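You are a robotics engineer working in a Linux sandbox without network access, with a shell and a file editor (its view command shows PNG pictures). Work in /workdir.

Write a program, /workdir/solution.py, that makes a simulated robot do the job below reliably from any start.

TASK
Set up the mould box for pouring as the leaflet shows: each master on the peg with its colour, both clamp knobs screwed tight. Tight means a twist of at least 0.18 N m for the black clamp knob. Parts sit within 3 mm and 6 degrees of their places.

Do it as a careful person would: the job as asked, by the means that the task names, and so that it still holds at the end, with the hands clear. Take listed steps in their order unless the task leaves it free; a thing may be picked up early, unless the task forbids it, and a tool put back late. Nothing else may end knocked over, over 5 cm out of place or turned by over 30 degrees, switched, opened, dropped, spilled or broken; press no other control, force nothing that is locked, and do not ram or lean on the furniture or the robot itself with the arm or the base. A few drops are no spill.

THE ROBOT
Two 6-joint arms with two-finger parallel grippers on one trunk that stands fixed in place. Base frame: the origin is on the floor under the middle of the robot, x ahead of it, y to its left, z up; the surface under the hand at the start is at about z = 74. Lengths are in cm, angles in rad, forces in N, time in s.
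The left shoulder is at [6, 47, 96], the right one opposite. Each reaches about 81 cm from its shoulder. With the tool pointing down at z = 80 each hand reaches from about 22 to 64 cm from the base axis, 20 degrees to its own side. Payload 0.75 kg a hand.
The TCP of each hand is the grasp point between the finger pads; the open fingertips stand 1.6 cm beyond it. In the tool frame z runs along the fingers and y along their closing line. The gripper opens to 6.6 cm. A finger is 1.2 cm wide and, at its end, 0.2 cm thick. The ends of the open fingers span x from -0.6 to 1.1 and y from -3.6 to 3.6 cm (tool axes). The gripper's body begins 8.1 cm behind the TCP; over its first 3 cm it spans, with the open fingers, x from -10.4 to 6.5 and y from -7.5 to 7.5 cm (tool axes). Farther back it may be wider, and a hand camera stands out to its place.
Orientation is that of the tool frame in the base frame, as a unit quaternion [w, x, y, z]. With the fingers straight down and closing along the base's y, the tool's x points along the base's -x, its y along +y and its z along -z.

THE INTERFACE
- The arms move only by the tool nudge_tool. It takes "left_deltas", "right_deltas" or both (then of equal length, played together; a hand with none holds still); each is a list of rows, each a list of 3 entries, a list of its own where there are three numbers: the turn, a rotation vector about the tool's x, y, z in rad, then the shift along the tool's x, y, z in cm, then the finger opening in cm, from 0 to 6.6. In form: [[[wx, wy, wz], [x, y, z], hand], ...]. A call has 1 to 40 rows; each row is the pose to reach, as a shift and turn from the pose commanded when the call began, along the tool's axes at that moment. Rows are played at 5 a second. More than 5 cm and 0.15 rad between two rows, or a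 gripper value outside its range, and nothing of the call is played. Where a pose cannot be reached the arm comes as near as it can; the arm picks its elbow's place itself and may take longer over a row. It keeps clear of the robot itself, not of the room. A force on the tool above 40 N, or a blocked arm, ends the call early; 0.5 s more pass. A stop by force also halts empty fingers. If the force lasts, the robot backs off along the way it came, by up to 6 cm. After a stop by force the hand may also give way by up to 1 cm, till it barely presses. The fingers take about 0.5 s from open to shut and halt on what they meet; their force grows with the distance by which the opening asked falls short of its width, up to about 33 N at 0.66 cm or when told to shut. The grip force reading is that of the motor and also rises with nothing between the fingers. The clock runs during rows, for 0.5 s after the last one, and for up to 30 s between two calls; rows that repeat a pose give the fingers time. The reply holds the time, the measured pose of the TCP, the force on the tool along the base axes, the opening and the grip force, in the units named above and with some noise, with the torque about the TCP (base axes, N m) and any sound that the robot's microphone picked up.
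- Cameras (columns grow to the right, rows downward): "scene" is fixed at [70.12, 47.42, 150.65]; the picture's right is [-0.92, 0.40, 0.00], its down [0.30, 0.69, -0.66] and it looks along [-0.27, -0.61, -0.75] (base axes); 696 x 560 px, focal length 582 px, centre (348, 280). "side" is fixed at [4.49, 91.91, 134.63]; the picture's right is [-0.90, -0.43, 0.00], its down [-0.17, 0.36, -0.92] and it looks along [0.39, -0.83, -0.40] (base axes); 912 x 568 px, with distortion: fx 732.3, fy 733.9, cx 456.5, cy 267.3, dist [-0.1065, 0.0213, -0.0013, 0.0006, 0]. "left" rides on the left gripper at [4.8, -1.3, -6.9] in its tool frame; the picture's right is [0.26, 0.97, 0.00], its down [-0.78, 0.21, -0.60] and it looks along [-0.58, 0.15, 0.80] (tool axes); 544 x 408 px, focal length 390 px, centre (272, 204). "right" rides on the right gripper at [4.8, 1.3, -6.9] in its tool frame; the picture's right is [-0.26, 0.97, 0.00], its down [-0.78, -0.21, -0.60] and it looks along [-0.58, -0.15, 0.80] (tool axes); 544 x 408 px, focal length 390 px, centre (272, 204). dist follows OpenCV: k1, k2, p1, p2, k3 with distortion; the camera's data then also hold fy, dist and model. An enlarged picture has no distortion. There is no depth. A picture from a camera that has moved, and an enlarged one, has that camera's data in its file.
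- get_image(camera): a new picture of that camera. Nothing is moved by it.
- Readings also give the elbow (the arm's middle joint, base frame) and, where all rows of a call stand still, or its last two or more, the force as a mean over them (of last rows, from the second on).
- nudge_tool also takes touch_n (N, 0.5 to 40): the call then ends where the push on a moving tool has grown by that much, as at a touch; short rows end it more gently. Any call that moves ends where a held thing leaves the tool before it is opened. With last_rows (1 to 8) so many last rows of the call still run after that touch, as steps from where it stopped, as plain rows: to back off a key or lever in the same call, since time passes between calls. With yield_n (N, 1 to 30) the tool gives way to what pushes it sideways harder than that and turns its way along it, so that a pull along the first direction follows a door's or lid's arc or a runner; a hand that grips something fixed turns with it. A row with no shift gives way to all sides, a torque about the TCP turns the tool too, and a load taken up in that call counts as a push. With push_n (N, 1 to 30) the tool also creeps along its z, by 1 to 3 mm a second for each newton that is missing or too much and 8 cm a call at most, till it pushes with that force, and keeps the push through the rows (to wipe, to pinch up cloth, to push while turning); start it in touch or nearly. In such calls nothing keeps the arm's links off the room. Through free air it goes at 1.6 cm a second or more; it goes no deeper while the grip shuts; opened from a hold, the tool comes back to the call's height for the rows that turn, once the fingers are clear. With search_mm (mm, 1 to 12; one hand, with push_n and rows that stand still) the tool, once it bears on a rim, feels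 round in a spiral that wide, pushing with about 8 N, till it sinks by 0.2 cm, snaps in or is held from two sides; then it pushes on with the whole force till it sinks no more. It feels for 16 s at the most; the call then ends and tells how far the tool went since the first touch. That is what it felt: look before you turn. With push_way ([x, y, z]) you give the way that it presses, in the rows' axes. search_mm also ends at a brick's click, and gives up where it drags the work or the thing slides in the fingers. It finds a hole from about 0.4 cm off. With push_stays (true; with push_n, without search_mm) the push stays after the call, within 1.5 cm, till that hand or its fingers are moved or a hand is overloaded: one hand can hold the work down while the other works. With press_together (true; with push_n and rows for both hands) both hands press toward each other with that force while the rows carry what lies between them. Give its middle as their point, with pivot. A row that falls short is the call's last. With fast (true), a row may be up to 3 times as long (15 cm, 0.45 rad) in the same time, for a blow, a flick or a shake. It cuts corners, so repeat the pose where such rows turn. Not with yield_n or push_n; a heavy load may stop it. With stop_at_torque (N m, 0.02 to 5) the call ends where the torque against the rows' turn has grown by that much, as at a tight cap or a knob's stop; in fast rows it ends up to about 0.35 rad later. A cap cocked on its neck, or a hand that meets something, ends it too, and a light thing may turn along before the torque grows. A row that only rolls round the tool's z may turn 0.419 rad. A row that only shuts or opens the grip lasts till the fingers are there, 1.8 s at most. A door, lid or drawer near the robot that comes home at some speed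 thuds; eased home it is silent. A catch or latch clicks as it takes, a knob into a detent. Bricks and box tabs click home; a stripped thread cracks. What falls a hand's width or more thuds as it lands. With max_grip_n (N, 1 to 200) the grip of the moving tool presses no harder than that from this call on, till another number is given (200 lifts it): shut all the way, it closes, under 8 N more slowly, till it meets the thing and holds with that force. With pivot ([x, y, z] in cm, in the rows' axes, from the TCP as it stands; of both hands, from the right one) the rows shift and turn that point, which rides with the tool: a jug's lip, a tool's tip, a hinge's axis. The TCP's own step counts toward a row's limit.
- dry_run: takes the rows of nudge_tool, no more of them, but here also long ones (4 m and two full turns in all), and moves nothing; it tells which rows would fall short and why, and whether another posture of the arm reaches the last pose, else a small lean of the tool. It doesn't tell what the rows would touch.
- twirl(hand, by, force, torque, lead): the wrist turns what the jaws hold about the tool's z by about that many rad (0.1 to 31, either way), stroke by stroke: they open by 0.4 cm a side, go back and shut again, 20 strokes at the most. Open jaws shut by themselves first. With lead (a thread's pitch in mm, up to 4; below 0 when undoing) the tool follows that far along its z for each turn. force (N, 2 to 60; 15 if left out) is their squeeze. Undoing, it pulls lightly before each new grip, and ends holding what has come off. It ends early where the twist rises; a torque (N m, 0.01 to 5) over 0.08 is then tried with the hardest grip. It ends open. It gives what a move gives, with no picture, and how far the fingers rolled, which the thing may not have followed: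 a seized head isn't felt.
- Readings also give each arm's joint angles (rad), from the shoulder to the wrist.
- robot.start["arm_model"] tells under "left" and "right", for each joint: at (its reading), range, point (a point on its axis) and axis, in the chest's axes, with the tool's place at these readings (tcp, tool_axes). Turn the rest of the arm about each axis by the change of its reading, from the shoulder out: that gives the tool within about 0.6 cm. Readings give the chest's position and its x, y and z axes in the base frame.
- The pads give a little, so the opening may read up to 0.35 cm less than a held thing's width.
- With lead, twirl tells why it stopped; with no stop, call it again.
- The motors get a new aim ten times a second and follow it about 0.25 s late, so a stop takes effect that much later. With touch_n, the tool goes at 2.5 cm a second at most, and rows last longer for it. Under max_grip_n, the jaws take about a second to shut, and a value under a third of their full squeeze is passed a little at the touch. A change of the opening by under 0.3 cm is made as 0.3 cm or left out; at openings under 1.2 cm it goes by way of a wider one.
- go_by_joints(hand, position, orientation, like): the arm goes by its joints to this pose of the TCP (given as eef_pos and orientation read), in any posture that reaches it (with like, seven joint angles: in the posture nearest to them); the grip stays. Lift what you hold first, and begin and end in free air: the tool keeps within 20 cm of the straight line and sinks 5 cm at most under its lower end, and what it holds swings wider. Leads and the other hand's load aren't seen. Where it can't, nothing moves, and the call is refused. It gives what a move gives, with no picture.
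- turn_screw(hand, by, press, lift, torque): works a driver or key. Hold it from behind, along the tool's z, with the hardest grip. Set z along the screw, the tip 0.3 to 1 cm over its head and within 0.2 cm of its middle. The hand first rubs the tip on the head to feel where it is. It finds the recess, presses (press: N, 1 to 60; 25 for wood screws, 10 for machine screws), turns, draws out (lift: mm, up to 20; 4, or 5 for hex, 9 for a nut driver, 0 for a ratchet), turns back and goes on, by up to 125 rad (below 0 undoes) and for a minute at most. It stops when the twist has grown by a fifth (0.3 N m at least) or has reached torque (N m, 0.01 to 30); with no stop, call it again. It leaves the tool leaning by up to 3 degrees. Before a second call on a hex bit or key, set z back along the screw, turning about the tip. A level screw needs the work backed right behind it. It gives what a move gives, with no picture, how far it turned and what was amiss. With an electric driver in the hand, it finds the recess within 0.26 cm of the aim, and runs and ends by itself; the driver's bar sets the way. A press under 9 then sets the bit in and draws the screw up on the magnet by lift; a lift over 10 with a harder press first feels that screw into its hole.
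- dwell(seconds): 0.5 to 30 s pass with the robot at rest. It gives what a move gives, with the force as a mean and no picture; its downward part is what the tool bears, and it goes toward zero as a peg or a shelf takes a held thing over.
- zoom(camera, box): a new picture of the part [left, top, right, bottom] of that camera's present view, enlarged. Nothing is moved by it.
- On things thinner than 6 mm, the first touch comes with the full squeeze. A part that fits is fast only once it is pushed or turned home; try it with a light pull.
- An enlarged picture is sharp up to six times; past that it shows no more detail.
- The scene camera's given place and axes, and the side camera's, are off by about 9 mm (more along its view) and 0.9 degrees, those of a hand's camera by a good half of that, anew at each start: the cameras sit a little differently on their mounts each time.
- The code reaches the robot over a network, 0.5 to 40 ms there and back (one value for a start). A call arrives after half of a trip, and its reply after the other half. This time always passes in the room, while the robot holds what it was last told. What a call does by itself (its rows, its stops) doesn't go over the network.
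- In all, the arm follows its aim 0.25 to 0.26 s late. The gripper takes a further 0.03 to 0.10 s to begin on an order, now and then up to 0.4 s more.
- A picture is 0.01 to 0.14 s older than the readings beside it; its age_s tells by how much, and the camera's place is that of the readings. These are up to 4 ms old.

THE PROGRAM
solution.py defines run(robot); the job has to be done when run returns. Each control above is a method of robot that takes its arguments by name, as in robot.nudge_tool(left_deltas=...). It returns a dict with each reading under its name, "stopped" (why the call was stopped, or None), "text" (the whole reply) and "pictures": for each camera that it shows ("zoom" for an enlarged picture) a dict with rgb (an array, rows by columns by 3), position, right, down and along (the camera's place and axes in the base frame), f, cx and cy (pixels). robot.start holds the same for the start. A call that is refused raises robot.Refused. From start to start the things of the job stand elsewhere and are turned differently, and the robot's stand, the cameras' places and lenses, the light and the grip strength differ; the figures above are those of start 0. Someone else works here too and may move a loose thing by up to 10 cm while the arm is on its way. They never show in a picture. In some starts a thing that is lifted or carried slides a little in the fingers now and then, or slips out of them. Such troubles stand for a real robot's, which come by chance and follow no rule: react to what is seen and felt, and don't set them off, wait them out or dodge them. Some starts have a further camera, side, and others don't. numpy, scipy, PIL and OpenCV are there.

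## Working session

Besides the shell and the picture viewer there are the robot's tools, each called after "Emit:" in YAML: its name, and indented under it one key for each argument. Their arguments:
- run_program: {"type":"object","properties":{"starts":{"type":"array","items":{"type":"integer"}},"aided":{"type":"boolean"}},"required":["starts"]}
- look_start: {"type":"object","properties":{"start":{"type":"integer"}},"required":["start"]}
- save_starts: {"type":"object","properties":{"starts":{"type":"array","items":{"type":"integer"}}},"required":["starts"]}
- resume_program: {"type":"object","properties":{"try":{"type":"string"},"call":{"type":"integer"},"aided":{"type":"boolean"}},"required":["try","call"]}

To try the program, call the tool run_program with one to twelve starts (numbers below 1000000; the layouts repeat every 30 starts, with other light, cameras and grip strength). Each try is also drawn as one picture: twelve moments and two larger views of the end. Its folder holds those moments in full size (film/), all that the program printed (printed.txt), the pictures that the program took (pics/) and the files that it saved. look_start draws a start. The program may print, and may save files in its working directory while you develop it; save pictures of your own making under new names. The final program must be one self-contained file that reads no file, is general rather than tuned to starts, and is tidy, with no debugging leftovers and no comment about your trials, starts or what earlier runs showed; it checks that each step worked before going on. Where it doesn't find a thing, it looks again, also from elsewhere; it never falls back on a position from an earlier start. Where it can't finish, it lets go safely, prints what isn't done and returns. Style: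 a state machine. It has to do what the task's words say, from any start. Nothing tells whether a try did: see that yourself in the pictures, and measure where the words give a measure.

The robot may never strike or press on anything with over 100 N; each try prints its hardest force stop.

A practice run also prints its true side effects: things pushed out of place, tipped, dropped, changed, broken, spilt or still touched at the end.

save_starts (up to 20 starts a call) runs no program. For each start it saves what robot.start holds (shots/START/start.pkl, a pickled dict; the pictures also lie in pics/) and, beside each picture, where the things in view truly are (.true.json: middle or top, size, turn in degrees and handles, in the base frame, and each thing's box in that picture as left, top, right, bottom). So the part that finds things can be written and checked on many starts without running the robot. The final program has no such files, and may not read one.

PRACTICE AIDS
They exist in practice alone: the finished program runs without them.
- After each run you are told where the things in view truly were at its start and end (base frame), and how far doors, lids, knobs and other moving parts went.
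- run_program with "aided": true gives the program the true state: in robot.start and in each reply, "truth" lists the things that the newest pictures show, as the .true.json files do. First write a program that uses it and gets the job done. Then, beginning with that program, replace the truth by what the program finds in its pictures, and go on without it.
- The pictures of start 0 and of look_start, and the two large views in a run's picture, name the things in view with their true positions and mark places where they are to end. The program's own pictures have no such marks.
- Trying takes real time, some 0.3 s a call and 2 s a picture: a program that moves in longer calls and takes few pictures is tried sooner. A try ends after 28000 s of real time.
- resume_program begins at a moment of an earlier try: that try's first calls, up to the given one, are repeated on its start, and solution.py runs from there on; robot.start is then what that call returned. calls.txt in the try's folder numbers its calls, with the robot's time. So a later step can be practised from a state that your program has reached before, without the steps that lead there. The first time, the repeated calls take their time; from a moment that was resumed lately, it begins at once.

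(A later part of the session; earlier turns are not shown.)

```bash
cd /workdir/dev; cat p3_vision.py p4_arm.py
```

```text
# ---------------------------------------------------------------- pictures

class View:
    """A picture with its camera's pose, and the bodies that ride in front of that camera."""

    def __init__(self, picture, T=None, fixed=()):
        self.rgb = np.asarray(picture['rgb'], np.float32)
        self.size = np.array(self.rgb.shape[1::-1])
        self.f = float(picture['f'])
        self.centre = np.array([picture['cx'], picture['cy']]) - 0.5
        if picture.get('dist') is not None:
            K = np.array([[self.f, 0, self.centre[0]], [0, picture['fy'], self.centre[1]], [0, 0, 1]])
            square = K.copy()
            square[1, 1] = self.f
            self.rgb = cv2.undistort(self.rgb, K, np.asarray(picture['dist'], float), None, square)
        axes = np.array([picture['right'], picture['down'], picture['along']], float).T
        self.given = pose(picture['position'], Rotation.from_matrix(axes).as_matrix())
        self.T = self.given if T is None else T
        self.fixed = list(fixed)

    def project(self, X):
        """Pixels and depths of points."""
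        P = (np.atleast_2d(X) - self.T[:3, 3]) @ self.T[:3, :3]
        return self.centre + self.f * P[:, :2] / np.maximum(P[:, 2:], 1e-3), P[:, 2]

    def rays(self, pixels):
        d = (np.atleast_2d(pixels) - self.centre) / self.f
        return np.c_[d, np.ones(len(d))] @ self.T[:3, :3].T

    def on_level(self, pixels, z):
        rays = self.rays(pixels)
        return self.T[:3, 3] + rays * ((z - self.T[2, 3]) / rays[:, 2:])

    def holds(self, pixels, margin=0):
        return ((pixels >= margin) & (pixels <= self.size - 1 - margin)).all(-1)

    def cast(self, pixels, bodies):
        """Depth and material of the nearest solid at these pixels."""
        rays = self.rays(pixels)
        depth = np.full(len(rays), np.inf)
        material = np.full(len(rays), NOTHING)
        for solids, T in bodies:
            origin, local = apply(inverse(T), self.T[:3, 3]), rays @ T[:3, :3]
            for solid in solids:
                corners, z = self.project(apply(T, solid.points))
                near = np.nonzero(((pixels >= corners.min(0)) & (pixels <= corners.max(0))).all(1) | (z.min() < 0.1))[0]
                if len(near):
                    t = solid.distance(origin, local[near])
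                    first = t < depth[near]
                    depth[near[first]], material[near[first]] = t[first], solid.material
        return depth, material

    def sample(self, pixels):
        pixels = pixels.astype(np.float32)
        return cv2.remap(self.rgb, pixels[..., 0], pixels[..., 1], cv2.INTER_LINEAR, borderMode=cv2.BORDER_REPLICATE)


class Outline:
    """Points on the visible outline of a body in one view, each with the contrast expected across it."""

    def __init__(self, view, solids, T, others=(), spacing=4.0, margin=4):
        self.view = view
        eye = apply(inverse(T), view.T[:3, 3])
        rows = [np.zeros((0, 11))]
        for solid in solids:
            if solid.weight > 0:
                rows.append(self.rim(solid, T, eye, spacing))
        rows = np.vstack(rows)
        X = apply(T, rows[:, :3])
        pixel, depth = view.project(X)
        along = unit(view.project(X + 0.01 * rows[:, 3:6] @ T[:3, :3].T)[0] - pixel)
        normal = along[:, ::-1] * [1, -1]
        outward = view.project(X + 0.01 * rows[:, 6:9] @ T[:3, :3].T)[0] - pixel
        normal *= np.sign((normal * outward).sum(1))[:, None]
        keep = view.holds(pixel, margin) & (depth > 1)
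        rows, pixel, normal, depth = rows[keep], pixel[keep], normal[keep], depth[keep]
        scene = [(solids, T), *others, *view.fixed]
        probes = np.vstack([pixel - 0.3 * normal, pixel - 2.5 * normal, pixel + 0.7 * normal, pixel + 3 * normal])
        far, seen = (a.reshape(4, -1) for a in view.cast(probes, scene))
        own = rows[:, 9].astype(int)
        keep = (seen[0] == own) & (seen[1] == own) & (seen[2] != own) & (seen[3] == seen[2]) & (far[2] > depth - 0.25)
        keep &= seen[2] != MATERIALS.index('finger')
        keep &= (seen[2] != MATERIALS.index('steel')) | (own < MATERIALS.index('black'))
        self.points, self.weight = rows[keep, :3], rows[keep, 10]
        self.pixel, self.normal = pixel[keep], normal[keep]
        own, beyond = own[keep], seen[2][keep]
        self.mix = np.where((own < beyond)[:, None], MIX[own], -MIX[np.minimum(beyond, NOTHING - 1)])

    def rim(self, solid, T, eye, spacing):
        """Evenly spread points of a solid's silhouette: place, tangent, outward way, material, weight."""
        first, second = solid.sides
        edge = (first[:, :3] @ eye + first[:, 3] > 0) != (second[:, :3] @ eye + second[:, 3] > 0)
        a, b = solid.ends[0][edge], solid.ends[1][edge]
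        ends = [self.view.project(apply(T, e))[0] for e in (a, b)]
        length = np.minimum(np.linalg.norm(ends[0] - ends[1], axis=1), 1500) + 1e-6
        total = np.cumsum(length)
        at = np.arange(spacing / 2, length.sum(), spacing)
        i = np.searchsorted(total, at)
        share = ((total[i] - at) / length[i])[:, None]
        outward = unit(first[edge, :3] + second[edge, :3])
        return np.c_[a[i] * share + b[i] * (1 - share), unit(b - a)[i], outward[i],
                     np.full(len(i), solid.material), np.full(len(i), solid.weight)]

    def search(self, reach):
        """Finds, across the outline, the edges in the picture that have the expected contrast."""
        steps = np.arange(-reach - 4, reach + 5)
        line = self.pixel[:, None] + steps[None, :, None] * self.normal[:, None]
        side = (self.normal[:, ::-1] * [1, -1])[:, None]
        colour = sum(self.view.sample(line + k * side) for k in (-1, 0, 1)) / 3
        smooth = (colour[:, :-2] + 2 * colour[:, 1:-1] + colour[:, 2:]) / 4
        slope = np.linalg.norm(smooth[:, 2:] - smooth[:, :-2], axis=2)
        level = (np.log(colour + 12) * self.mix[:, None]).sum(2)
        drop = (level[:, 1:-7] + level[:, 2:-6] - level[:, 6:-2] - level[:, 7:-1]) / 2
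        before, here, after = slope[:, 1:-3], slope[:, 2:-2], slope[:, 3:-1]
        peak = (here > before) & (here >= after) & self.view.holds(line[:, 4:-4], 2)
        self.strength = np.clip((drop - 0.15) / 0.6, 0, 1) * np.clip(here / 14, 0, 1) * peak
        self.edges = steps[4:-4] + 0.5 * (before - after) / np.minimum(before - 2 * here + after, -1e-6) * peak

    def match(self, T, scale):
        """For the body at T: the gap to the likeliest edge, how much it counts, and its slope by the pose."""
        X = apply(T, self.points)
        pixel, depth = self.view.project(X)
        gaps = self.edges - ((pixel - self.pixel) * self.normal).sum(1)[:, None]
        merit = self.strength / (1 + (gaps / scale) ** 2) ** 2
        best = np.arange(len(X)), merit.argmax(1)
        aside = (self.normal * (pixel - self.view.centre)).sum(1)
        slope = (np.c_[self.view.f * self.normal, -aside] / depth[:, None]) @ self.view.T[:3, :3].T
        return gaps[best], merit[best], np.c_[slope, np.cross(X - T[:3, 3], slope)]


class Fit:
    """Pose of a body that best explains its outline in some views, given a guess and that guess's spread."""

    def __init__(self, views, solids, guess, spread, others=(), reaches=(14, 6, 3), start=None):
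        prior = np.diag(1 / np.square(spread)) if np.ndim(spread) == 1 else np.linalg.inv(spread)
        self.T = guess if start is None else start
        self.information, self.support, self.count = prior, 0.0, 0
        for reach in reaches:
            self.outlines = [o for o in (Outline(v, solids, self.T, others) for v in views) if len(o.points)]
            if not self.outlines:
                return
            for outline in self.outlines:
                outline.search(reach)
            weight = np.concatenate([o.weight for o in self.outlines])
            for scale in np.geomspace(reach * 0.8, max(reach / 4, 1.2), 7):
                gap, merit, slope = (np.concatenate(a) for a in zip(*(o.match(self.T, scale) for o in self.outlines)))
                weighted = slope.T * merit * weight / scale ** 2
                self.information = weighted @ slope + prior
                step = np.linalg.solve(self.information, weighted @ gap - prior @ offset(self.T, guess))
                self.T = moved(self.T, step)
        self.count = len(gap)
        self.support = float(((np.abs(gap) < 1.5) * (merit > 0.08) * weight).sum() / weight.sum())


def sweep(view, solids, guess, radius, yaws=(0.0,), count=3):
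    """The best few poses on a level grid round the guess, by the contrast along the outline."""
    level = np.log(cv2.GaussianBlur(view.rgb, (0, 0), 1.2) + 12)
    coarse = np.mgrid[0:view.size[1]:4, 0:view.size[0]:4][::-1].transpose(1, 2, 0)
    hidden = view.cast(coarse.reshape(-1, 2) + 1.5, view.fixed)[1].reshape(coarse.shape[:2]) != NOTHING
    hidden = cv2.resize(cv2.dilate(hidden.astype(np.uint8), np.ones((3, 3))), tuple(view.size)) > 0
    level[hidden] = np.nan
    bare = copy.copy(view)
    bare.fixed = []
    pixel_size = max(view.project(guess[:3, 3])[1][0], 5) / view.f
    step = max(4 * pixel_size, radius / 25)
    gap = step / pixel_size
    axis = np.arange(-int(radius / step) - 1, int(radius / step) + 2) * step
    grid = np.array([(x, y, 0) for x in axis for y in axis if np.hypot(x, y) <= radius + step])
    found = []
    for yaw in yaws:
        T = moved(guess, np.array([0, 0, 0, 0, 0, yaw]))
        outline = Outline(bare, solids, T, margin=-2000)
        pick = np.arange(0, len(outline.points), len(outline.points) // 150 + 1)
        if len(pick) < 8:
            continue
        X = apply(T, outline.points[pick])[None] + grid[:, None]
        pixels = view.project(X.reshape(-1, 3))[0].reshape(len(grid), -1, 2)
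        inner, outer = (cv2.remap(level, (pixels + k * outline.normal[pick]).astype(np.float32), None, cv2.INTER_NEAREST,
                                  borderValue=(np.nan,) * 3) for k in (-gap, gap))
        drop = np.clip(((inner - outer) * outline.mix[pick]).sum(2) / 0.7, -0.5, 1)
        score = np.nan_to_num(drop, nan=0.15) @ outline.weight[pick] / outline.weight[pick].sum()
        found += [(score[i], yaw, grid[i], shifted(T, grid[i])) for i in np.argsort(-score)[:60]]
    best = []
    for entry in sorted(found, key=lambda e: -e[0]):
        if len(best) < count and all(norm(entry[2] - b[2]) > 3 * step or abs(entry[1] - b[1]) > 0.3 for b in best):
            best.append(entry)
    return [entry[3] for entry in best]


# ---------------------------------------------------------------- arms

class Chain:
    """Kinematics of one arm's six joints."""

    MOVING = [0, 1, 3, 4, 5, 6]
    HAND, SPAN = 20.0, 59.4

    def __init__(self, model, chest):
        self.rest = np.array(model['at'])[self.MOVING]
        self.low, self.high = np.array(model['range'])[self.MOVING].T
        self.points = apply(chest, np.array(model['point'])[self.MOVING])
        self.axes = unit(np.array(model['axis'])[self.MOVING]) @ chest[:3, :3].T
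        self.tool = chest @ pose(model['tcp'], Rotation.from_matrix(np.array(model['tool_axes']).T).as_matrix())
        self.shoulder = self.points[1]

    def forward(self, q):
        """The tool's pose and its Jacobian."""
        T, points, axes = np.eye(4), [], []
        for point, axis, angle in zip(self.points, self.axes, q - self.rest):
            points.append(apply(T, point))
            axes.append(T[:3, :3] @ axis)
            R = turn(axis * angle)
            T = T @ pose(point - R @ point, R)
        T = T @ self.tool
        return T, np.c_[np.cross(axes, T[:3, 3] - points), axes].T

    def near(self, T, q):
        """Joint angles for a pose, by Newton's method from q."""
        for _ in range(20):
            X, J = self.forward(q)
            step = np.linalg.solve(J, offset(T, X))
            q = q + step * min(1, 0.5 / (np.abs(step).max() + 1e-12))
            if np.abs(step).max() < 1e-5:
                break
        return q

    def stretch(self, T):
        """Distance from the shoulder to the wrist."""
        return norm(T[:3, 3] - self.HAND * T[:3, 2] - self.shoulder)

    def solve(self, T):
        """Joint angles for a pose with the elbow up and the wrist bent down, or None if it is out of reach."""
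        if not 24 < self.stretch(T) < self.SPAN:
            return None
        way = T[:3, 3] - self.HAND * T[:3, 2] - self.shoulder
        home = self.points[4] - self.shoulder
        waist = wrap(np.arctan2(way[1], way[0]) - np.arctan2(home[1], home[0])) * np.sign(self.axes[0, 2])
        q = np.array([self.rest[0] + waist, 0.6, 1.2, 0.0, 1.3, 0.0])
        X, J = self.forward(q)
        roll = J[3:, 5]
        q[5] = np.arctan2(np.cross(X[:3, 1], T[:3, 1]) @ roll, X[:3, 1] @ T[:3, 1])
        q = self.near(T, q)
        q[5] = wrap(q[5])
        fits = np.abs(offset(T, self.forward(q)[0])).max() < 1e-3 and q[4] > 0.25 and abs(q[3]) < 1.4
        return q if fits and (q > self.low + 0.1).all() and (q < self.high - 0.1).all() else None


class OutOfReach(Exception):
    pass


class Arm:
    """Moves one arm, making up for the friction in its joints, and takes its pictures."""

    SLACK = np.array([0.16, 0.7, 0.38, 0.2, 0.25, 0.22]) * DEG

    def __init__(self, robot, side):
        self.robot, self.side = robot, side
        chest = pose(robot.start['chest position'], np.array(robot.start['chest axes']).T)
        self.chain = Chain(robot.start['arm_model'][side], chest)
        self.mount = nominal_mount(side)
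        self.zero = np.zeros(6)
        self.lag = np.zeros(6)
        self.opening = 6.6
        self.read(robot.start)

    def read(self, reply):
        w, x, y, z = reply[self.side + '_orientation']
        T = pose(reply[self.side + '_eef_pos'], Rotation.from_quat([x, y, z, w]).as_matrix())
        self.q = self.chain.near(T, np.array(reply[self.side + '_joint angles'])[Chain.MOVING])
        self.width = reply[self.side + '_gripper_width']
        self.stopped = reply.get('stopped')
        self.reply = reply

    @property
    def T(self):
        """Where the tool truly is."""
        return self.chain.forward(self.q + self.zero)[0]

    def joints(self, T):
        q = self.chain.solve(T)
        if q is None:
            raise OutOfReach
        return q - self.zero

    def play(self, aims, opening=None, pressing=False, **options):
        """Commands these joint angles, one row each. lag is how far the command leads the joints."""
        self.opening = self.opening if opening is None else float(np.clip(opening, 0, 6.6))
        for first in range(0, len(aims), 40):
            part = aims[first:first + 40]
            origin = inverse(self.chain.forward(self.q + self.lag)[0])
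            steps = [origin @ self.chain.forward(aim)[0] for aim in part]
            rows = [[rotvec(S[:3, :3]).tolist(), S[:3, 3].tolist(), self.opening] for S in steps]
            self.read(self.robot.nudge_tool(**{self.side + '_deltas': rows}, **options))
            self.lag = part[-1] - self.q
            if self.stopped:
                self.lag = np.zeros(6)
                return
            if not pressing:
                self.lag = np.clip(self.lag, -1.2 * self.SLACK, 1.2 * self.SLACK)

    def follow(self, path, opening=None, **options):
        """Goes through these joint angles, each command leading by the joint's slack."""
        aims, last, lag = [], self.q, self.lag
        for q in path:
            way = np.clip((q - last) / (0.3 * self.SLACK), -1, 1)
            lag = np.clip(lag + np.abs(way) * (np.sign(way) * 0.9 * self.SLACK - lag), -self.SLACK, self.SLACK)
            aims.append(q + lag)
            last = q
        self.play(aims, opening, **options)

    def line(self, *poses, speed=3.0):
        """Joint angles along straight lines through these poses; speed is in cm a row."""
        path, q, T = [], self.q + self.zero, self.T
        for goal in poses:
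            if self.chain.stretch(goal) > Chain.SPAN + 0.7:
                raise OutOfReach
            d = offset(goal, T)
            count = int(max(norm(d[:3]) / speed, norm(d[3:]) / (0.035 * speed))) + 1
            for k in range(1, count + 1):
                q = self.chain.near(moved(T, d * k / count), q)
                path.append(q - self.zero)
            T = goal
        return path

    def move(self, *poses, speed=3.0, opening=None, **options):
        self.follow(self.line(*poses, speed=speed), opening, **options)

    def swing(self, T, opening=None, speed=3.6):
        """Goes to a pose by the joints, starting and ending gently."""
        way = self.joints(T) - self.q
        poses = [self.chain.forward(self.q + way * s)[0] for s in np.linspace(0, 1, 13)]
        steps = np.array([offset(a, b) for a, b in zip(poses, poses[1:])])
        count = int(12 * max(np.linalg.norm(steps[:, :3], axis=1).max() / speed,
                             np.linalg.norm(steps[:, 3:], axis=1).max() / 0.125)) + 1
        pace = np.r_[0.5, np.ones(count), 0.6, 0.25] if count > 2 else np.ones(count)
        self.follow([self.q + way * s for s in np.cumsum(pace) / pace.sum()], opening)

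    def settle(self, T, tolerance=0.12, tries=4):
        for _ in range(tries):
            d = offset(T, self.T)
            if norm(d[:3]) < tolerance and norm(d[3:]) < 0.7 * DEG:
                return
            self.move(T)

    def grip(self, opening, **options):
        self.play([self.q + self.lag], opening, pressing=True, **options)

    def trim(self, T, point, tries=10):
        """Lines the tool up by its wrist, so that lowering the shoulder alone takes a point of it to its place at T."""
        for attempt in range(tries + 1):
            X, J = self.chain.forward(self.q + self.zero)
            here = apply(X, point)
            J = np.vstack([J[:3] + np.cross(J[3:].T, here - X[:3, 3]).T, J[5]])
            joints = [1, 3, 4, 5]
            need = np.zeros(6)
            need[joints] = np.linalg.solve(J[:, joints], np.r_[apply(T, point) - here, offset(T, X)[5]])
            need[1] = 0
            wrong = np.abs(need) * np.linalg.norm(J * [[1], [1], [1], [6]], axis=0) > 0.022
            if not wrong.any() or attempt == tries:
                note('trim', attempt, need / DEG)  #D
                return not wrong.any()
            lead = np.maximum(np.sign(need) * self.lag, 0.7 * self.SLACK) * np.sign(need)
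            self.play([self.q + np.where(wrong, need + lead, 0.5 * self.lag)])

    def lower(self, depth, rows=3):
        """Lowers the tool by the shoulder alone; the other joints stay stuck."""
        lever = self.chain.forward(self.q)[1][2, 1]
        step = np.array([0, 1, 0, 0, 0, 0]) * (depth / lever)
        lag = np.where(step != 0, np.sign(step) * self.SLACK, 0.3 * self.lag)
        self.play([self.q + lag + step * k / rows for k in range(1, rows + 1)], pressing=True)

    def look(self, box=None):
        """A picture of the hand's camera, or of a box in it."""
        if box is None:
            picture = self.robot.get_image(camera=self.side)['pictures'][self.side]
        else:
            picture = self.robot.zoom(camera=self.side, box=[float(b) for b in box])['pictures']['zoom']
        view = View(picture)
        q = self.chain.near(view.given @ inverse(nominal_mount(self.side)), self.q)
        self.q, self.lag = q, self.lag + self.q - q
        view.q, view.tool = q, self.T
        view.T, view.fixed = view.tool @ self.mount, [(finger_solids(self.width), view.tool)]
        return view

    def find_mount(self):
        """Finds where the camera sits on the hand, from the outline of the open fingers."""
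        view = self.look()
        view.T, view.fixed = nominal_mount(self.side), []
        fingers = finger_solids(self.width)
        starts = [pose((x, y, z)) for x in (-0.6, 0, 0.6) for y in (-0.25, 0.25) for z in (-0.8, 0, 0.8)]
        fit = max((Fit([view], fingers, np.eye(4), [0.5, 0.5, 0.6, 0.006, 0.006, 0.006], reaches=(30, 14, 6, 3), start=s)
                   for s in starts), key=lambda f: f.support)
        self.mount = inverse(fit.T) @ view.T
        note('mount', self.side, offset(fit.T, np.eye(4)), fit.support)  #D
        return fit.support > 0.93


class Calibration:
    """Kalman filter for the joints' zero errors, the scene camera's pose error and the base's place."""

    SLOTS = {'left': slice(0, 6), 'right': slice(6, 12), 'scene': slice(12, 18), 'base': slice(18, 21)}

    def __init__(self, arms):
        self.arms = arms
        self.x = np.zeros(21)
        self.P = np.diag(np.r_[np.zeros(12), 0.7, 0.7, 0.7, 0.012, 0.012, 0.012, 1, 1, 1] ** 2)
        for side, arm in arms.items():
            # The errors turn the hand by degrees but shift its fingertips by millimetres only.
            reach = arm.chain.forward(np.array([arm.chain.rest[0], 0.6, 1.2, 0.0, 1.3, 0.0]))[1][:3] / 0.6
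            spread = np.diag(1 / (np.array([2, 1, 1.5, 4, 3, 3]) * DEG) ** 2)
            self.P[self.SLOTS[side], self.SLOTS[side]] = np.linalg.inv(spread + reach.T @ reach)

    def forget_base(self):
        self.P[18:], self.P[:, 18:] = 0, 0
        self.P[18:, 18:] = np.eye(3)

    def camera(self, name, view, x=None):
        error = (self.x if x is None else x)[self.SLOTS[name]]
        if name == 'scene':
            return moved(view.given, error)
        return self.arms[name].chain.forward(view.q + error)[0] @ self.arms[name].mount

    def learn(self, name, view, fit):
        """Takes in a sight of the base and returns the base's pose."""
        seen = inverse(view.T) @ fit.T
        if self.P[18, 18] > 0.9:
            self.x[18:] = *fit.T[:2, 3], yaw_of(fit.T)

        def miss(x):
            return offset(self.camera(name, view, x) @ seen, flat(x[18], x[19], PLATE, x[20]))

        r = miss(self.x)
        H = np.array([(miss(self.x + 1e-4 * e) - r) / 1e-4 for e in np.eye(21)]).T
        noise = 25 * np.linalg.inv(fit.information) + np.diag(np.r_[0.05, 0.05, 0.05, 0.002, 0.002, 0.002] ** 2)
        S = H @ self.P @ H.T + noise
        note('learn', name, r * [1, 1, 1, 57, 57, 57], 'chi', r @ np.linalg.solve(S, r))  #D
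        gain = self.P @ H.T @ np.linalg.inv(S)
        self.x -= gain @ r
        self.P -= gain @ H @ self.P
        for side, arm in self.arms.items():
            arm.zero = self.x[self.SLOTS[side]].copy()
        return flat(self.x[18], self.x[19], PLATE, self.x[20])
```

```bash
cd /workdir/dev; cat d_debug.py tc.py t8.py t9.py dn.py; cat ../v
```

```text
import pickle, time
np.set_printoptions(precision=2, suppress=True, linewidth=220)
CLOCK = [0.0, 0]
def note(*a):
    with open('log.txt', 'a') as f:
        print(f'{CLOCK[0]:6.1f}', *[round(float(x), 3) if isinstance(x, (float, np.floating)) else x for x in a], file=f)
def show(name, view, bodies=(), extra=None):
    CLOCK[1] += 1
    im = np.clip(view.rgb, 0, 255).astype(np.uint8)[:, :, ::-1].copy()
    bodies = list(bodies)
    for k, (S, T) in enumerate(bodies):
        o = Outline(view, S, T, bodies[:k] + bodies[k + 1:], spacing=6)
        if not len(o.points): continue
        o.search(3); g, m, _ = o.match(T, 1.2)
        for u, gg, mm in zip(o.pixel, g, m):
            cv2.circle(im, tuple(np.round(u * 8).astype(int)), 7, (0, 255, 0) if abs(gg) < 1.5 and mm > .08 else (255, 0, 255), -1, cv2.LINE_AA, 3)
    f = f'v{CLOCK[1]:03d}_{name.replace(" ", "_")}'
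    cv2.imwrite(f + '.jpg', im, [cv2.IMWRITE_JPEG_QUALITY, 90])
    d = {k: v for k, v in view.__dict__.items() if k not in ('rgb', 'fixed')}
    pickle.dump(dict(view=d, rgb=view.rgb.astype(np.uint8), poses=[T for S, T in bodies], extra=extra,
                     fixed=[([(s.material, s.points, s.weight) for s in S], T) for S, T in view.fixed]), open(f + '.pkl', 'wb'))
class Spy:
    def __init__(self, robot):
        self.robot = robot; self.start = robot.start; self.Refused = robot.Refused; self.truth = robot.start.get('truth'); CLOCK[0] = robot.start.get('time', 0)
    def __getattr__(self, name):
        def call(**k):
            r = getattr(self.robot, name)(**k)
            if r.get('time') is not None: CLOCK[0] = r['time']
            if r.get('truth'): self.truth = r['truth']
            if r.get('stopped'): note('STOPPED', name, r['stopped'])
            for line in r.get('text', '').split('\n'):
                if not line.startswith(('left_', 'right_', 'time', 'chest')) and 'joints allow' not in line and name not in ('zoom', 'get_image') and line.strip(): note('TEXT', line[:400])
            return r
        return call
    def true(self, name, i=0):
        self.get_image(camera='scene')
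        t = [t for t in self.truth if all(w in t['name'] for w in name.split())][i]
        return flat(*t['centre'][:2], t['foot_top_z'][0] + 1.2 * (name == 'base'), t['yaw'] * DEG)
def pr(T): return np.r_[T[:3, 3], rotvec(T[:3, :3]) / DEG]
def po(A, B): return offset(A, B) * [1, 1, 1, 57.3, 57.3, 57.3]
DOWN = pose(R=np.diag([-1., 1, -1]))
TIP = np.array([0.3, 0, 1.6])
STATION = np.array([30.0, 0.0])
def tool(p, yaw=0, pitch=0, roll=0):
    return flat(*p, yaw) @ pose(R=turn([roll, 0, 0]) @ turn([0, -pitch, 0])) @ DOWN @ pose(-TIP)
def aim_at(arm, X, yaw, dist, pitch=0):
    T = tool((0, 0, 0), yaw, pitch); c = arm.mount[:3, 3]; d = unit([-4.8, -c[1], 9.5])
    return shifted(T, np.array(X) - apply(T, c + d * dist))
def hand(T, opening): return [(finger_solids(round(opening, 1)) + HAND_BODY, T)]
def see_base(arm, cal, guess, far=False, others=()):
    v = arm.look(); S = SHAPES['base']
    starts = sweep(v, S, guess, 4, (-.1, 0, .1), 2) if far else [guess]
    F = max([Fit([v], S, T, [2, 2, 2, .1, .1, .1], others, reaches=(20, 10, 5, 3, 3)) for T in starts], key=lambda f: f.support)
    note('base', F.support, F.count, pr(F.T)); show('base', v, [(S, F.T)])
    return cal.learn(arm.side, v, F)
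def close_up(arm, X, zoom):
    v = View.__new__(View); v.T = arm.T @ arm.mount; v.f = 390.; v.centre = np.array([272., 204]); size = v.centre * 2
    h = size / zoom / 2; u = np.clip(v.project(X)[0][0], h, size - h)
    return arm.look([*(u - h), *(u + h)])
def restore(robot, f):
    A = {s: Arm(robot, s) for s in ('left', 'right')}; cal = Calibration(A); st = pickle.load(open(f, 'rb'))
    cal.x, cal.P = st['x'], st['P']
    for s, a in A.items(): a.mount = st['mounts'][s]; a.zero = cal.x[cal.SLOTS[s]].copy()
    return A, cal, st
def save(A, cal, **k): pickle.dump(dict(x=cal.x, P=cal.P, mounts={s: a.mount for s, a in A.items()}, time=CLOCK[0], **k), open('state.pkl', 'wb'))
def within(arm, T):
    for i in range(30):
        if arm.chain.stretch(T) < Chain.SPAN - 0.05: break
        T = shifted(T, 0.3 * unit((arm.chain.shoulder - T[:3, 3]) * [1, 1, 0]))
    return T
def see(arm, kind, guess, spread, radius=0, others=(), zoom=1, yaws=(0,)):
    S = SHAPES[kind]; v = close_up(arm, apply(guess, [0, 0, 1.5]), zoom) if zoom > 1 else arm.look()
    starts = sweep(v, S, guess, radius, yaws) if radius else [guess]
    F = max([Fit([v], S, guess if not radius else T, spread, others, reaches=(20, 10, 5, 3, 3), start=T) for T in starts], key=lambda f: f.support)
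    note('see', kind, F.support, F.count, po(F.T, guess), 'sd', np.sqrt(np.diag(np.linalg.inv(F.information))) * [1, 1, 1, 57, 57, 57]); show(kind, v, [(S, F.T), *others], dict(guess=guess, kind=kind))
    return F
def watch(obs, X, name, zoom=4):
    v = close_up(obs, X, zoom); show(name, v)
park = {'left': tool((32, 28, 94)), 'right': tool((32, -28, 94))}
DOWN = pose(R=np.diag([-1., 1, -1]))
TIP = np.array([0.3, 0, 1.6])
STATION = np.array([30.0, 0.0])
def tool(p, yaw=0, pitch=0, roll=0):
    return flat(*p, yaw) @ pose(R=turn([roll, 0, 0]) @ turn([0, -pitch, 0])) @ DOWN @ pose(-TIP)
def aim_at(arm, X, yaw, dist, pitch=0):
    T = tool((0, 0, 0), yaw, pitch); c = arm.mount[:3, 3]; d = unit([-4.8, -c[1], 9.5])
    return shifted(T, np.array(X) - apply(T, c + d * dist))
def hand(T, opening): return [(finger_solids(round(opening, 1)) + HAND_BODY, T)]
def see_base(arm, cal, guess, far=False, others=()):
    v = arm.look(); S = SHAPES['base']
    starts = sweep(v, S, guess, 4, (-.1, 0, .1), 2) if far else [guess]
    F = max([Fit([v], S, T, [2, 2, 2, .1, .1, .1], others, reaches=(20, 10, 5, 3, 3)) for T in starts], key=lambda f: f.support)
    note('base', F.support, F.count, pr(F.T)); show('base', v, [(S, F.T)])
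    return cal.learn(arm.side, v, F)
def close_up(arm, X, zoom):
    v = View.__new__(View); v.T = arm.T @ arm.mount; v.f = 390.; v.centre = np.array([272., 204]); size = v.centre * 2
    h = size / zoom / 2; u = np.clip(v.project(X)[0][0], h, size - h)
    return arm.look([*(u - h), *(u + h)])
def drag(arms, cal, B, goals, robot):
    best = None
    for arm in arms.values():
        for sx in (-1, 1):
            for sy in (-1, 1):
                for k in range(4):
                    for pitch in (0, .2, .4, .6, -.2, -.4, -.6):
                        g = tool((5.89 * sx, 3.675 * sy, 2.8), k * np.pi / 2, pitch)
                        if arm.chain.solve(shifted(B @ g, 6 * UP)) is None: continue
                        if clearance(hand(g, 3.2), [(SHAPES['base'], np.eye(4))]) < 0.25: continue
                        q = arm.chain.solve(B @ g); n = 0
                        if q is None: continue
                        for G in goals:
                            q2 = arm.chain.solve(shifted(G @ g, 6 * UP))
                            if q2 is None or abs(q2[5] - q[5]) > 2.6: break
                            n += 1; q = q2
                        lever = abs((B @ g)[1, 3] - B[1, 3]) if len(goals) > 1 else 0
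                        cost = -10 * n + 3 * abs(pitch) + 0.3 * lever + 0.2 * ((B @ g)[0, 3] - B[0, 3])
                        if n and (best is None or cost < best[0]): best = cost, arm, g, n, pitch
    cost, arm, g, n, pitch = best; note('drag', arm.side, n, pitch, pr(g))
    arm.swing(shifted(B @ g, 12 * UP), opening=6.6); B = see_base(arm, cal, B, True)
    arm.move(shifted(B @ g, 3 * UP), opening=3.2); arm.move(B @ g, speed=1.5); arm.settle(B @ g); arm.grip(0); note('post width', arm.width)
    for G in goals[:n]:
        goal = G @ g; path = arm.line(goal, speed=1.2); lag = arm.lag
        arm.play([q + lag for q in path], pressing=True); note('dragged', po(arm.T, goal), arm.reply[arm.side + '_force'], arm.lag / DEG)
        for i in range(2):
            d = arm.joints(goal) - arm.q
            arm.play([arm.q + arm.lag + d * s for s in (.5, 1)], pressing=True); note('dragged', po(arm.T, goal), arm.reply[arm.side + '_force'], arm.lag / DEG)
        note('true base', pr(robot.true('base')), 'goal', pr(G))
    arm.play([arm.q + arm.lag / 2, arm.q]); arm.grip(3.2); arm.move(shifted(arm.T, 7 * UP)); cal.forget_base()
    arm.swing(aim_at(arm, G[:3, 3], .7 if arm.side == 'right' else -.7, 28), opening=6.6)
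    return see_base(arm, cal, G, True), n
def run(robot):
    robot = Spy(robot)
    A = {s: Arm(robot, s) for s in ('left', 'right')}; L, R = A['left'], A['right']; cal = Calibration(A)
    park = {'left': tool((32, 28, 96)), 'right': tool((32, -28, 96))}
    for a in A.values(): a.swing(park[a.side]); a.find_mount()
    B = robot.true('base'); yaw = yaw_of(B); end = flat(*STATION, PLATE, yaw - wrap(yaw, np.pi))
    goals = [flat(STATION[0], B[1, 3], PLATE, yaw), end]
    while goals:
        t0 = time.process_time(); B, n = drag(A, cal, B, goals, robot); goals = goals[n:]; note('cpu', time.process_time() - t0)
        for a in A.values():
            if norm(a.T[:3, 3] - park[a.side][:3, 3]) > 5: a.swing(park[a.side])
    for a, sg in ((R, 1), (L, -1)):
        for yaw, dist, d in ((0, 26, (0, -3, 0)), (1.57, 24, (-3, 0, 0)), (1.57, 22, (3, 0, 0))):
            a.swing(aim_at(a, B[:3, 3] + np.array(d) * [1, sg, 1], yaw * sg, dist)); B = see_base(a, cal, B, True)
        a.swing(park[a.side])
    note('zero', L.zero / DEG, R.zero / DEG, pr(B), pr(robot.true('base')))
    pickle.dump(dict(x=cal.x, P=cal.P, mounts={s: a.mount for s, a in A.items()}, B=B, time=CLOCK[0]), open('state.pkl', 'wb'))
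def run(robot):
    robot = Spy(robot); A, cal, st = restore(robot, '/workdir/runs/012_start2/state.pkl'); L, R = A['left'], A['right']; B = st['B']
    R.swing(aim_at(R, B[:3, 3] + [0, 0, 3], 1.9, 28, 0.65))
    placed = []
    for kind, x, tipz, pyaw in (('grey master', -PEG_X, .5, -1.57), ('yellow master', PEG_X, .9, -1.57), ('red master', 0, .5, 0)):
        P = robot.true(kind); P = flat(*P[:3, 3]); pitch = 0
        G = tool(P[:3, 3] + [0, 0, tipz], -1.57, pitch)
        L.swing(within(L, shifted(G, 10 * UP)), opening=5)
        P = see(L, kind, P, [1, 1, .15, .01, .01, .001], 2).T; G = tool(P[:3, 3] + [0, 0, tipz], -1.57, pitch)
        L.move(shifted(G, 3.5 * UP), opening=3.8); P = see(L, kind, P, [1, 1, .15, .01, .01, .001]).T; G = tool(P[:3, 3] + [0, 0, tipz], -1.57, pitch)
        L.move(G, speed=1.5); note('at grasp', po(L.T, G)); L.settle(G); note('settled', po(L.T, G))
        P = see(L, kind, P, [.3, .3, .15, .01, .01, .001]).T; note('in tool before', pr(inverse(L.T) @ P))
        L.grip(0); note('width', L.width); P = see(L, kind, P, [.3, .3, .15, .05, .05, .001]).T; H = inverse(L.T) @ P; note('in tool after', pr(H))
        L.move(within(L, shifted(L.T, 10 * UP))); P = see(L, kind, L.T @ H, [.3, .3, .15, .05, .05, .001]).T; H = inverse(L.T) @ P; note('in tool lifted', pr(H))
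        seat = lambda z: pose(apply(B, [x, 0, z]), turn((pyaw + 1.57) * UP)) @ inverse(H)
        L.swing(seat(10)); B = see_base(L, cal, B, True, [(SHAPES[kind], L.T @ H)] + placed); watch(R, apply(L.T @ H, [0, 0, 1.5]), 'side', 3)
        L.move(seat(PEG_TOP + 0.6), speed=2); L.settle(seat(PEG_TOP + 0.35))
        for attempt in range(4):
            P = see(L, kind, L.T @ H, [.1, .1, .1, .02, .02, .001], others=[(SHAPES['base'], B)] + placed, zoom=1.8).T; H = inverse(L.T) @ P
            B = see(L, 'base', B, [.2, .2, .2, .005, .005, .01], others=[(SHAPES[kind], P)] + placed).T
            point = H[:3, 3]; L.trim(seat(PEG_TOP), point); watch(R, apply(B, [x, 0, 1.5]), 'trimmed', 6)
            gap = (inverse(B) @ L.T @ H)[2, 3] - PEG_TOP; note('before', pr(inverse(B) @ L.T @ H))
            L.lower(gap + 0.7); now = inverse(B) @ L.T @ H; note('after', pr(now), L.reply['left_force']); watch(R, apply(B, [x, 0, 1.5]), 'lowered', 6)
            if now[2, 3] < PEG_TOP - 0.35: break
            L.move(seat(PEG_TOP + 0.35))
        L.move(seat(-0.3), speed=0.5, pressing=True); note('home', pr(inverse(B) @ L.T @ H), L.reply['left_force'])
        L.grip(3.2); L.move(shifted(L.T, 10 * UP)); watch(R, apply(B, [x, 0, 1.5]), 'done', 4)
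        placed.append((SHAPES[kind], B @ pose((x, 0, 0))))
        note('true', pr(inverse(robot.true('base')) @ robot.true(kind)))
    save(A, cal, B=B)
import sys,pickle,glob,time
sys.path.insert(0,'/workdir/dev')
for f in ('p0_head','p1_solid','p2_shapes','p3_vision','p4_arm'): exec(open(f'/workdir/dev/{f}.py').read())
_s=open('/workdir/dev/dl.py').read(); exec(_s[_s.index('from mont'):])
def note(*a): print(*a)
def pr(T): return np.r_[T[:3, 3], rotvec(T[:3, :3]) / DEG]
def po(A, B): return offset(A, B) * [1, 1, 1, 57.3, 57.3, 57.3]
def carried(S,T): return [Solid(MATERIALS[s.material],apply(T,s.points),s.weight) for s in S]
def lv(f):
    d=ld(f); v=View.__new__(View); v.__dict__.update(d['view']); v.rgb=d['rgb'].astype(np.float32)
    v.fixed=[([Solid(MATERIALS[m],p,w) for m,p,w in S],T) for S,T in d['fixed']]; v.poses=d['poses']; v.extra=d['extra']; return v
#!/bin/bash
# v RUN cols width numbers...
cd /workdir; rm -f pics/a.png; r=$1; c=$2; w=$3; shift 3; f=""
for n in "$@"; do f="$f $(ls runs/$r*/v$(printf %03d $((10#$n)))*.jpg)"; done
python3 dev/mont.py $c $w $f
```

```bash
cd /workdir; ls runs; ls runs/014_start2; cat runs/014_start2/log.txt | cut -c1-220; cat dev/dl.py | sed -n '/from mont/,$p'; cat dev/mont.py; ls start0/pics
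```

```text
003_start4
004_start2
005_start2
006_start0
006_start1
006_start17
006_start2
006_start20
006_start3
006_start5
006_start8
007_start10
007_start2
007_start6
008_start17
009_start2
010_start2
011_start2
012_start1
012_start2
013_start2
014_start2
calls.txt
film
film.png
log.txt
pics
printed.txt
solution.py
v001_grey_master.jpg
v001_grey_master.pkl
v002_grey_master.jpg
v002_grey_master.pkl
v003_grey_master.jpg
v003_grey_master.pkl
v004_grey_master.jpg
v004_grey_master.pkl
v005_grey_master.jpg
v005_grey_master.pkl
v006_base.jpg
v006_base.pkl
v007_side.jpg
v007_side.pkl
v008_grey_master.jpg
v008_grey_master.pkl
v009_base.jpg
v009_base.pkl
v010_trimmed.jpg
v010_trimmed.pkl
v011_lowered.jpg
v011_lowered.pkl
v012_grey_master.jpg
v012_grey_master.pkl
v013_base.jpg
v013_base.pkl
v014_trimmed.jpg
v014_trimmed.pkl
v015_lowered.jpg
v015_lowered.pkl
v016_grey_master.jpg
v016_grey_master.pkl
v017_base.jpg
v017_base.pkl
v018_trimmed.jpg
v018_trimmed.pkl
v019_lowered.jpg
v019_lowered.pkl
v020_grey_master.jpg
v020_grey_master.pkl
v021_base.jpg
v021_base.pkl
v022_trimmed.jpg
v022_trimmed.pkl
v023_lowered.jpg
v023_lowered.pkl
  71.3 see grey master 0.441 68 [ 0.17  0.34  0.02  0.1   0.08 -0.  ] sd [0.03 0.04 0.13 0.56 0.5  0.06]
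  72.7 see grey master 0.174 109 [ 0.34  0.51 -0.    0.02 -0.03 -0.  ] sd [0.04 0.07 0.15 0.56 0.54 0.06]
  73.9 at grasp [ 0.14  0.   -0.18  0.06  0.09 -0.31]
  76.8 settled [-0.08  0.06 -0.23  0.16  0.18  0.05]
  76.8 see grey master 0.145 145 [ 0.03  0.03 -0.01 -0.02 -0.01  0.  ] sd [0.04 0.1  0.1  0.57 0.5  0.06]
  76.8 in tool before [  0.31   0.07   1.81 127.12 127.19  -0.17]
  77.9 width 0.0
  77.9 see grey master 0.0 40 [ 0.01 -0.02  0.    0.03  0.01  0.  ] sd [0.28 0.27 0.15 2.84 2.85 0.06]
  77.9 in tool after [  0.27   0.12   1.73 127.09 127.16  -0.19]
  79.3 see grey master 0.022 45 [ 0.   -0.03  0.01  0.15 -0.01 -0.  ] sd [0.15 0.18 0.14 2.64 2.83 0.06]
  79.3 in tool lifted [  0.29   0.06   1.69 127.13 127.15  -0.48]
  81.5 base 0.987 299 [ 29.88  -0.51  75.2   -0.49  -0.28 176.93]
  81.5 learn left [ 0.05  0.11  0.    0.17 -0.32 -0.03] chi 1.884
  86.8 see grey master 0.05 80 [-0.02 -0.02  0.02  0.14 -0.1   0.  ] sd [0.02 0.04 0.06 1.05 1.11 0.06]
  86.8 see base 0.956 356 [-0.08  0.03  0.1   0.2  -0.57  0.16] sd [0.   0.   0.01 0.07 0.09 0.04]
  94.7 trim 10 [ 0.    0.    0.    0.07  0.01 -0.15]
  94.7 before [  -3.58    0.19    1.59    0.62    0.22 -177.15]
  95.8 after [  -3.79    0.48    2.45   -0.31    1.56 -177.07] [2.2, -3.6, -2.0]
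  96.6 see grey master 0.034 87 [ 0.02  0.03 -0.02 -0.16 -0.02  0.  ] sd [0.01 0.04 0.06 1.   1.14 0.06]
  96.6 see base 0.965 344 [ 0.03 -0.02 -0.01 -0.01 -0.06 -0.01] sd [0.   0.   0.01 0.08 0.09 0.04]
 102.8 trim 8 [ 0.    0.    0.   -0.   -0.04  0.15]
 102.8 before [  -3.47    0.08    1.21   -0.35    1.55 -177.41]
 103.9 after [  -3.55    0.17    1.72   -0.64    2.3  -177.4 ] [3.9, -5.7, -2.6]
 104.7 see grey master 0.043 92 [ 0.03  0.05 -0.02 -0.09  0.18  0.  ] sd [0.02 0.04 0.09 1.13 1.04 0.06]
 104.7 see base 0.959 351 [ 0.02 -0.01  0.03 -0.01 -0.02  0.02] sd [0.   0.   0.01 0.08 0.09 0.04]
 111.6 trim 9 [ 0.    0.    0.   -0.06  0.02  0.03]
 111.6 before [  -3.47    0.12    1.24    1.29    0.72 -177.29]
 112.8 after [  -3.65    0.17    1.4     0.8     0.7  -177.39] [2.0, -4.8, -3.5]
 113.5 see grey master 0.02 100 [-0.06  0.   -0.01 -0.07  0.04 -0.  ] sd [0.02 0.04 0.1  1.12 1.12 0.06]
 113.5 see base 0.961 297 [-0.04  0.02 -0.02  0.11  0.03  0.03] sd [0.   0.   0.01 0.08 0.09 0.04]
 121.2 trim 10 [0.   0.   0.   0.08 0.16 0.22]
 121.2 before [  -3.54    0.13    1.22    0.17    1.13 -177.55]
 122.4 after [  -3.72    0.42    1.55   -0.4     2.36 -177.53] [3.6, -6.1, -1.5]
 124.5 home [  -3.56    0.19    0.93    0.65    1.4  -177.3 ] [-5.1, 6.8, 20.0]
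from mont import mont
np.set_printoptions(precision=2,suppress=True,linewidth=200)
def ld(f): return pickle.load(open(f,'rb'))
def tpose(p,name,i=0,dz=0):
    t=[t for t in p['truth'] if name in t['name']][i]
    return flat(*t['centre'][:2],t['foot_top_z'][0]+dz,t['yaw']*DEG)
def draw(view,bodies,scale=1,im=None,full=False):
    im=cv2.resize(np.clip(view.rgb,0,255).astype(np.uint8)[:,:,::-1].copy(),None,fx=scale,fy=scale,interpolation=cv2.INTER_CUBIC)
    for k,(S,T) in enumerate(bodies):
        if full:
            eye=apply(inverse(T),view.T[:3,3]); o=Outline.__new__(Outline); o.view=view
            for s in S:
                r=o.rim(s,T,eye,3.0)
                if len(r):
                    for u in view.project(apply(T,r[:,:3]))[0]:
                        if np.abs(u).max()<5000: cv2.circle(im,tuple(np.round(((u+.5)*scale-.5)*8).astype(int)),4,(255,0,255),-1,cv2.LINE_AA,3)
            continue
        o=Outline(view,S,T,bodies[:k]+bodies[k+1:])
        if not len(o.points): continue
        o.search(3); g,m,_=o.match(T,1.2)
        for u,gg,mm in zip(o.pixel,g,m):
            cv2.circle(im,tuple(np.round(((u+.5)*scale-.5)*8).astype(int)),8,(0,255,0) if abs(gg)<1.5 and mm>.08 else (255,0,255),-1,cv2.LINE_AA,3)
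    return im

class DOutline(Outline):
    """keeps, for each sample, which vertices it lies between"""
    def __init__(self,view,solids,T,others=(),**k):
        self.tab=[]; self.solids=solids
        super().__init__(view,solids,T,others,**k)
        idx=np.round(self.weight).astype(int); tab=np.array(self.tab).reshape(-1,5)[idx]
        self.ia,self.ib,self.sh,self.weight=tab[:,0].astype(int),tab[:,1].astype(int),tab[:,2:3],tab[:,3]; self.si=tab[:,4].astype(int)
    def rim(self,solid,T,eye,spacing):
        first,second=solid.sides
        edge=(first[:,:3]@eye+first[:,3]>0)!=(second[:,:3]@eye+second[:,3]>0)
        a,b=solid.ends[0][edge],solid.ends[1][edge]
        r=super().rim(solid,T,eye,spacing)
        if not len(r): return r
        si=[s is solid for s in self.solids].index(True); off=sum(len(s.points) for s in self.solids[:si])
        ends=[self.view.project(apply(T,e))[0] for e in (a,b)]
        length=np.minimum(np.linalg.norm(ends[0]-ends[1],axis=1),1500)+1e-6; total=np.cumsum(length)
        at=np.arange(spacing/2,length.sum(),spacing); i=np.searchsorted(total,at); share=(total[i]-at)/length[i]
        f=lambda q: np.abs(q[:,None]-solid.points[None]).sum(2).argmin(1)+off
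        n=len(self.tab); self.tab+=list(np.c_[f(a)[i],f(b)[i],share,r[:,10],np.full(len(i),si)])
        r[:,10]=n+np.arange(len(i)); return r
def shapefit(make,P,free,groups,reaches=(8,5,3,3),psig=0.5,verbose=True):
    """groups: dicts with views=[(view,args)], T, T0, sig, others"""
    P=dict(P); Pi=dict(P); n=len(free)
    for reach in reaches:
        cache={}
        def get(args):
            if args not in cache:
                S=make(P,*args); V=np.vstack([s.points for s in S]); D=[]
                for k in free:
                    Q=dict(P); Q[k]+=1e-3; D.append((np.vstack([s.points for s in make(Q,*args)])-V)/1e-3)
                cache[args]=S,np.array(D)
            return cache[args]
        O=[]
        for g in groups:
            os=[]
            for v,args in g['views']:
                S,D=get(args); o=DOutline(v,S,g['T'],g.get('others',()))
                if len(o.points): o.search(reach); o.D=D[:,o.ia]*o.sh+D[:,o.ib]*(1-o.sh); os.append(o)
            O.append(os)
        for scale in np.geomspace(reach*.8,max(reach/4,1.2),8):
            N=n+6*len(groups); H=np.zeros((N,N)); b=np.zeros(N); tot=[]
            H[range(n),range(n)]+=1/psig**2; b[:n]-=np.array([P[k]-Pi[k] for k in free])/psig**2
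            for j,(g,os) in enumerate(zip(groups,O)):
                ix=np.r_[:n,n+6*j:n+6*j+6]; pr=1/np.square(g['sig']); H[ix[n:],ix[n:]]+=pr; b[ix[n:]]-=pr*offset(g['T'],g['T0'])
                for o in os:
                    gap,m,J=o.match(g['T'],scale); Jp=np.einsum('kij,ij->ik',o.D,J[:,:3]@g['T'][:3,:3]); J=np.c_[Jp,J]
                    W=J.T*m*o.weight/scale**2; H[np.ix_(ix,ix)]+=W@J; b[ix]+=W@gap; tot.append(np.c_[gap,m])
            d=np.linalg.solve(H,b)
            for k,x in zip(free,d): P[k]+=x
            for j,(g,os) in enumerate(zip(groups,O)):
                g['T']=moved(g['T'],d[n+6*j:n+6*j+6])
                for o in os: o.points=o.points+np.einsum('k,kij->ij',d[:n],o.D)
        t=np.vstack(tot); ok=(abs(t[:,0])<1.5)&(t[:,1]>.08)
        if verbose: print('reach',reach,'support %.3f rms %.3f'%(ok.mean(),np.sqrt((t[ok,0]**2).mean())))
    sd=np.sqrt(np.diag(np.linalg.inv(H))[:n])
    print(', '.join(f'{k}={P[k]:.3f}'+(f'(±{s:.2f})' if s>0.015 else '') for k,s in zip(free,sd)))
    return P
def mount_of(run,c):
    side={'r':'right','l':'left'}[c]; N=nominal_mount(side)
    p=ld(f'{run}/f{c}6.6.pkl'); v=View(p,N); S=finger_solids(p['w'])
    F=Fit([v],S,np.eye(4),[.6,.6,.6,.008,.008,.008],reaches=(45,25,12,6,3))
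    return inverse(F.T)@N,F
def handview(p,M):
    v=View(p); tool=v.given@inverse(nominal_mount(p['cam'])); v.tool=tool; v.T=tool@M; v.fixed=[(finger_solids(p['w']),tool)]; return v
import sys,cv2,numpy as np,glob
def mont(ims,cols,w=None,out='/workdir/pics/a.png',labels=None):
    ims=[cv2.imread(i) if isinstance(i,str) else i for i in ims]
    w=w or ims[0].shape[1]; h=int(w*ims[0].shape[0]/ims[0].shape[1])
    o=[]
    for k,i in enumerate(ims):
        s=min(w/i.shape[1],h/i.shape[0]); r=cv2.resize(i,(int(i.shape[1]*s),int(i.shape[0]*s)),interpolation=cv2.INTER_AREA if s<1 else cv2.INTER_CUBIC)
        c=np.zeros((h,w,3),np.uint8); c[:r.shape[0],:r.shape[1]]=r
        if labels: cv2.putText(c,str(labels[k]),(3,14),0,0.5,(0,0,255),1)
        o.append(c)
    while len(o)%cols:o.append(o[0]*0)
    cv2.imwrite(out,np.vstack([np.hstack(o[i:i+cols]) for i in range(0,len(o),cols)]))
if __name__=='__main__':
    f=sys.argv[3:]; mont(f,int(sys.argv[1]),int(sys.argv[2]),labels=[x[-28:] for x in f])
000_left.json
000_left.png
000_right.json
000_right.png
000_scene.json
000_scene.png
000_side.json
000_side.png
```

View /workdir/start0/pics/000_scene.png

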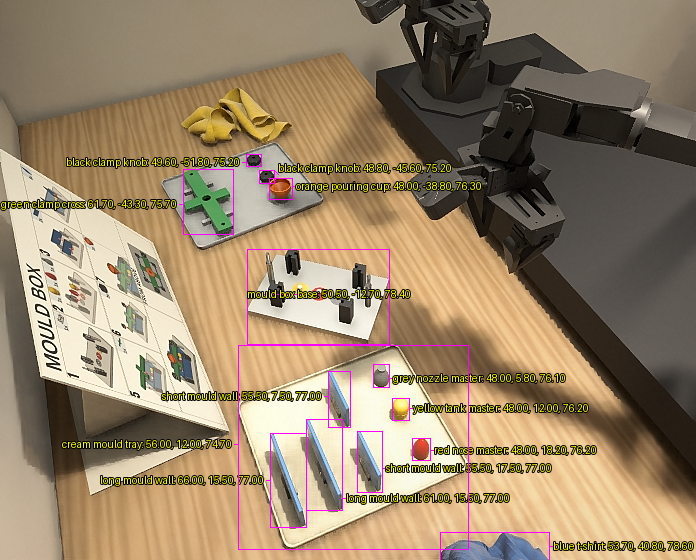

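```bash
cd /workdir; ./v 014 3 540 1 2 3 6 7 9; ls runs/007_start2 | head -50 | tr '\n' ' '
```

```text
calls.txt cross0.pkl cross0.png cross0z.pkl cross0z.png cross1.pkl cross1.png cross1z.pkl cross1z.png cross2.pkl cross2.png cross2z.pkl cross2z.png cup0.pkl cup0.png cup0z.pkl cup0z.png cup1.pkl cup1.png cup1z.pkl cup1z.png cup2.pkl cup2.png cup2z.pkl cup2z.png film film.png fl0.6.pkl fl0.6.png fl0.pkl fl0.png fl1.5.pkl fl1.5.png fl2.5.pkl fl2.5.png fl3.5.pkl fl3.5.png fl4.5.pkl fl4.5.png fl5.5.pkl fl5.5.png fl6.6.pkl fl6.6.png fr0.6.pkl fr0.6.png fr0.pkl fr0.png fr1.5.pkl fr1.5.png fr2.5.pkl 
```

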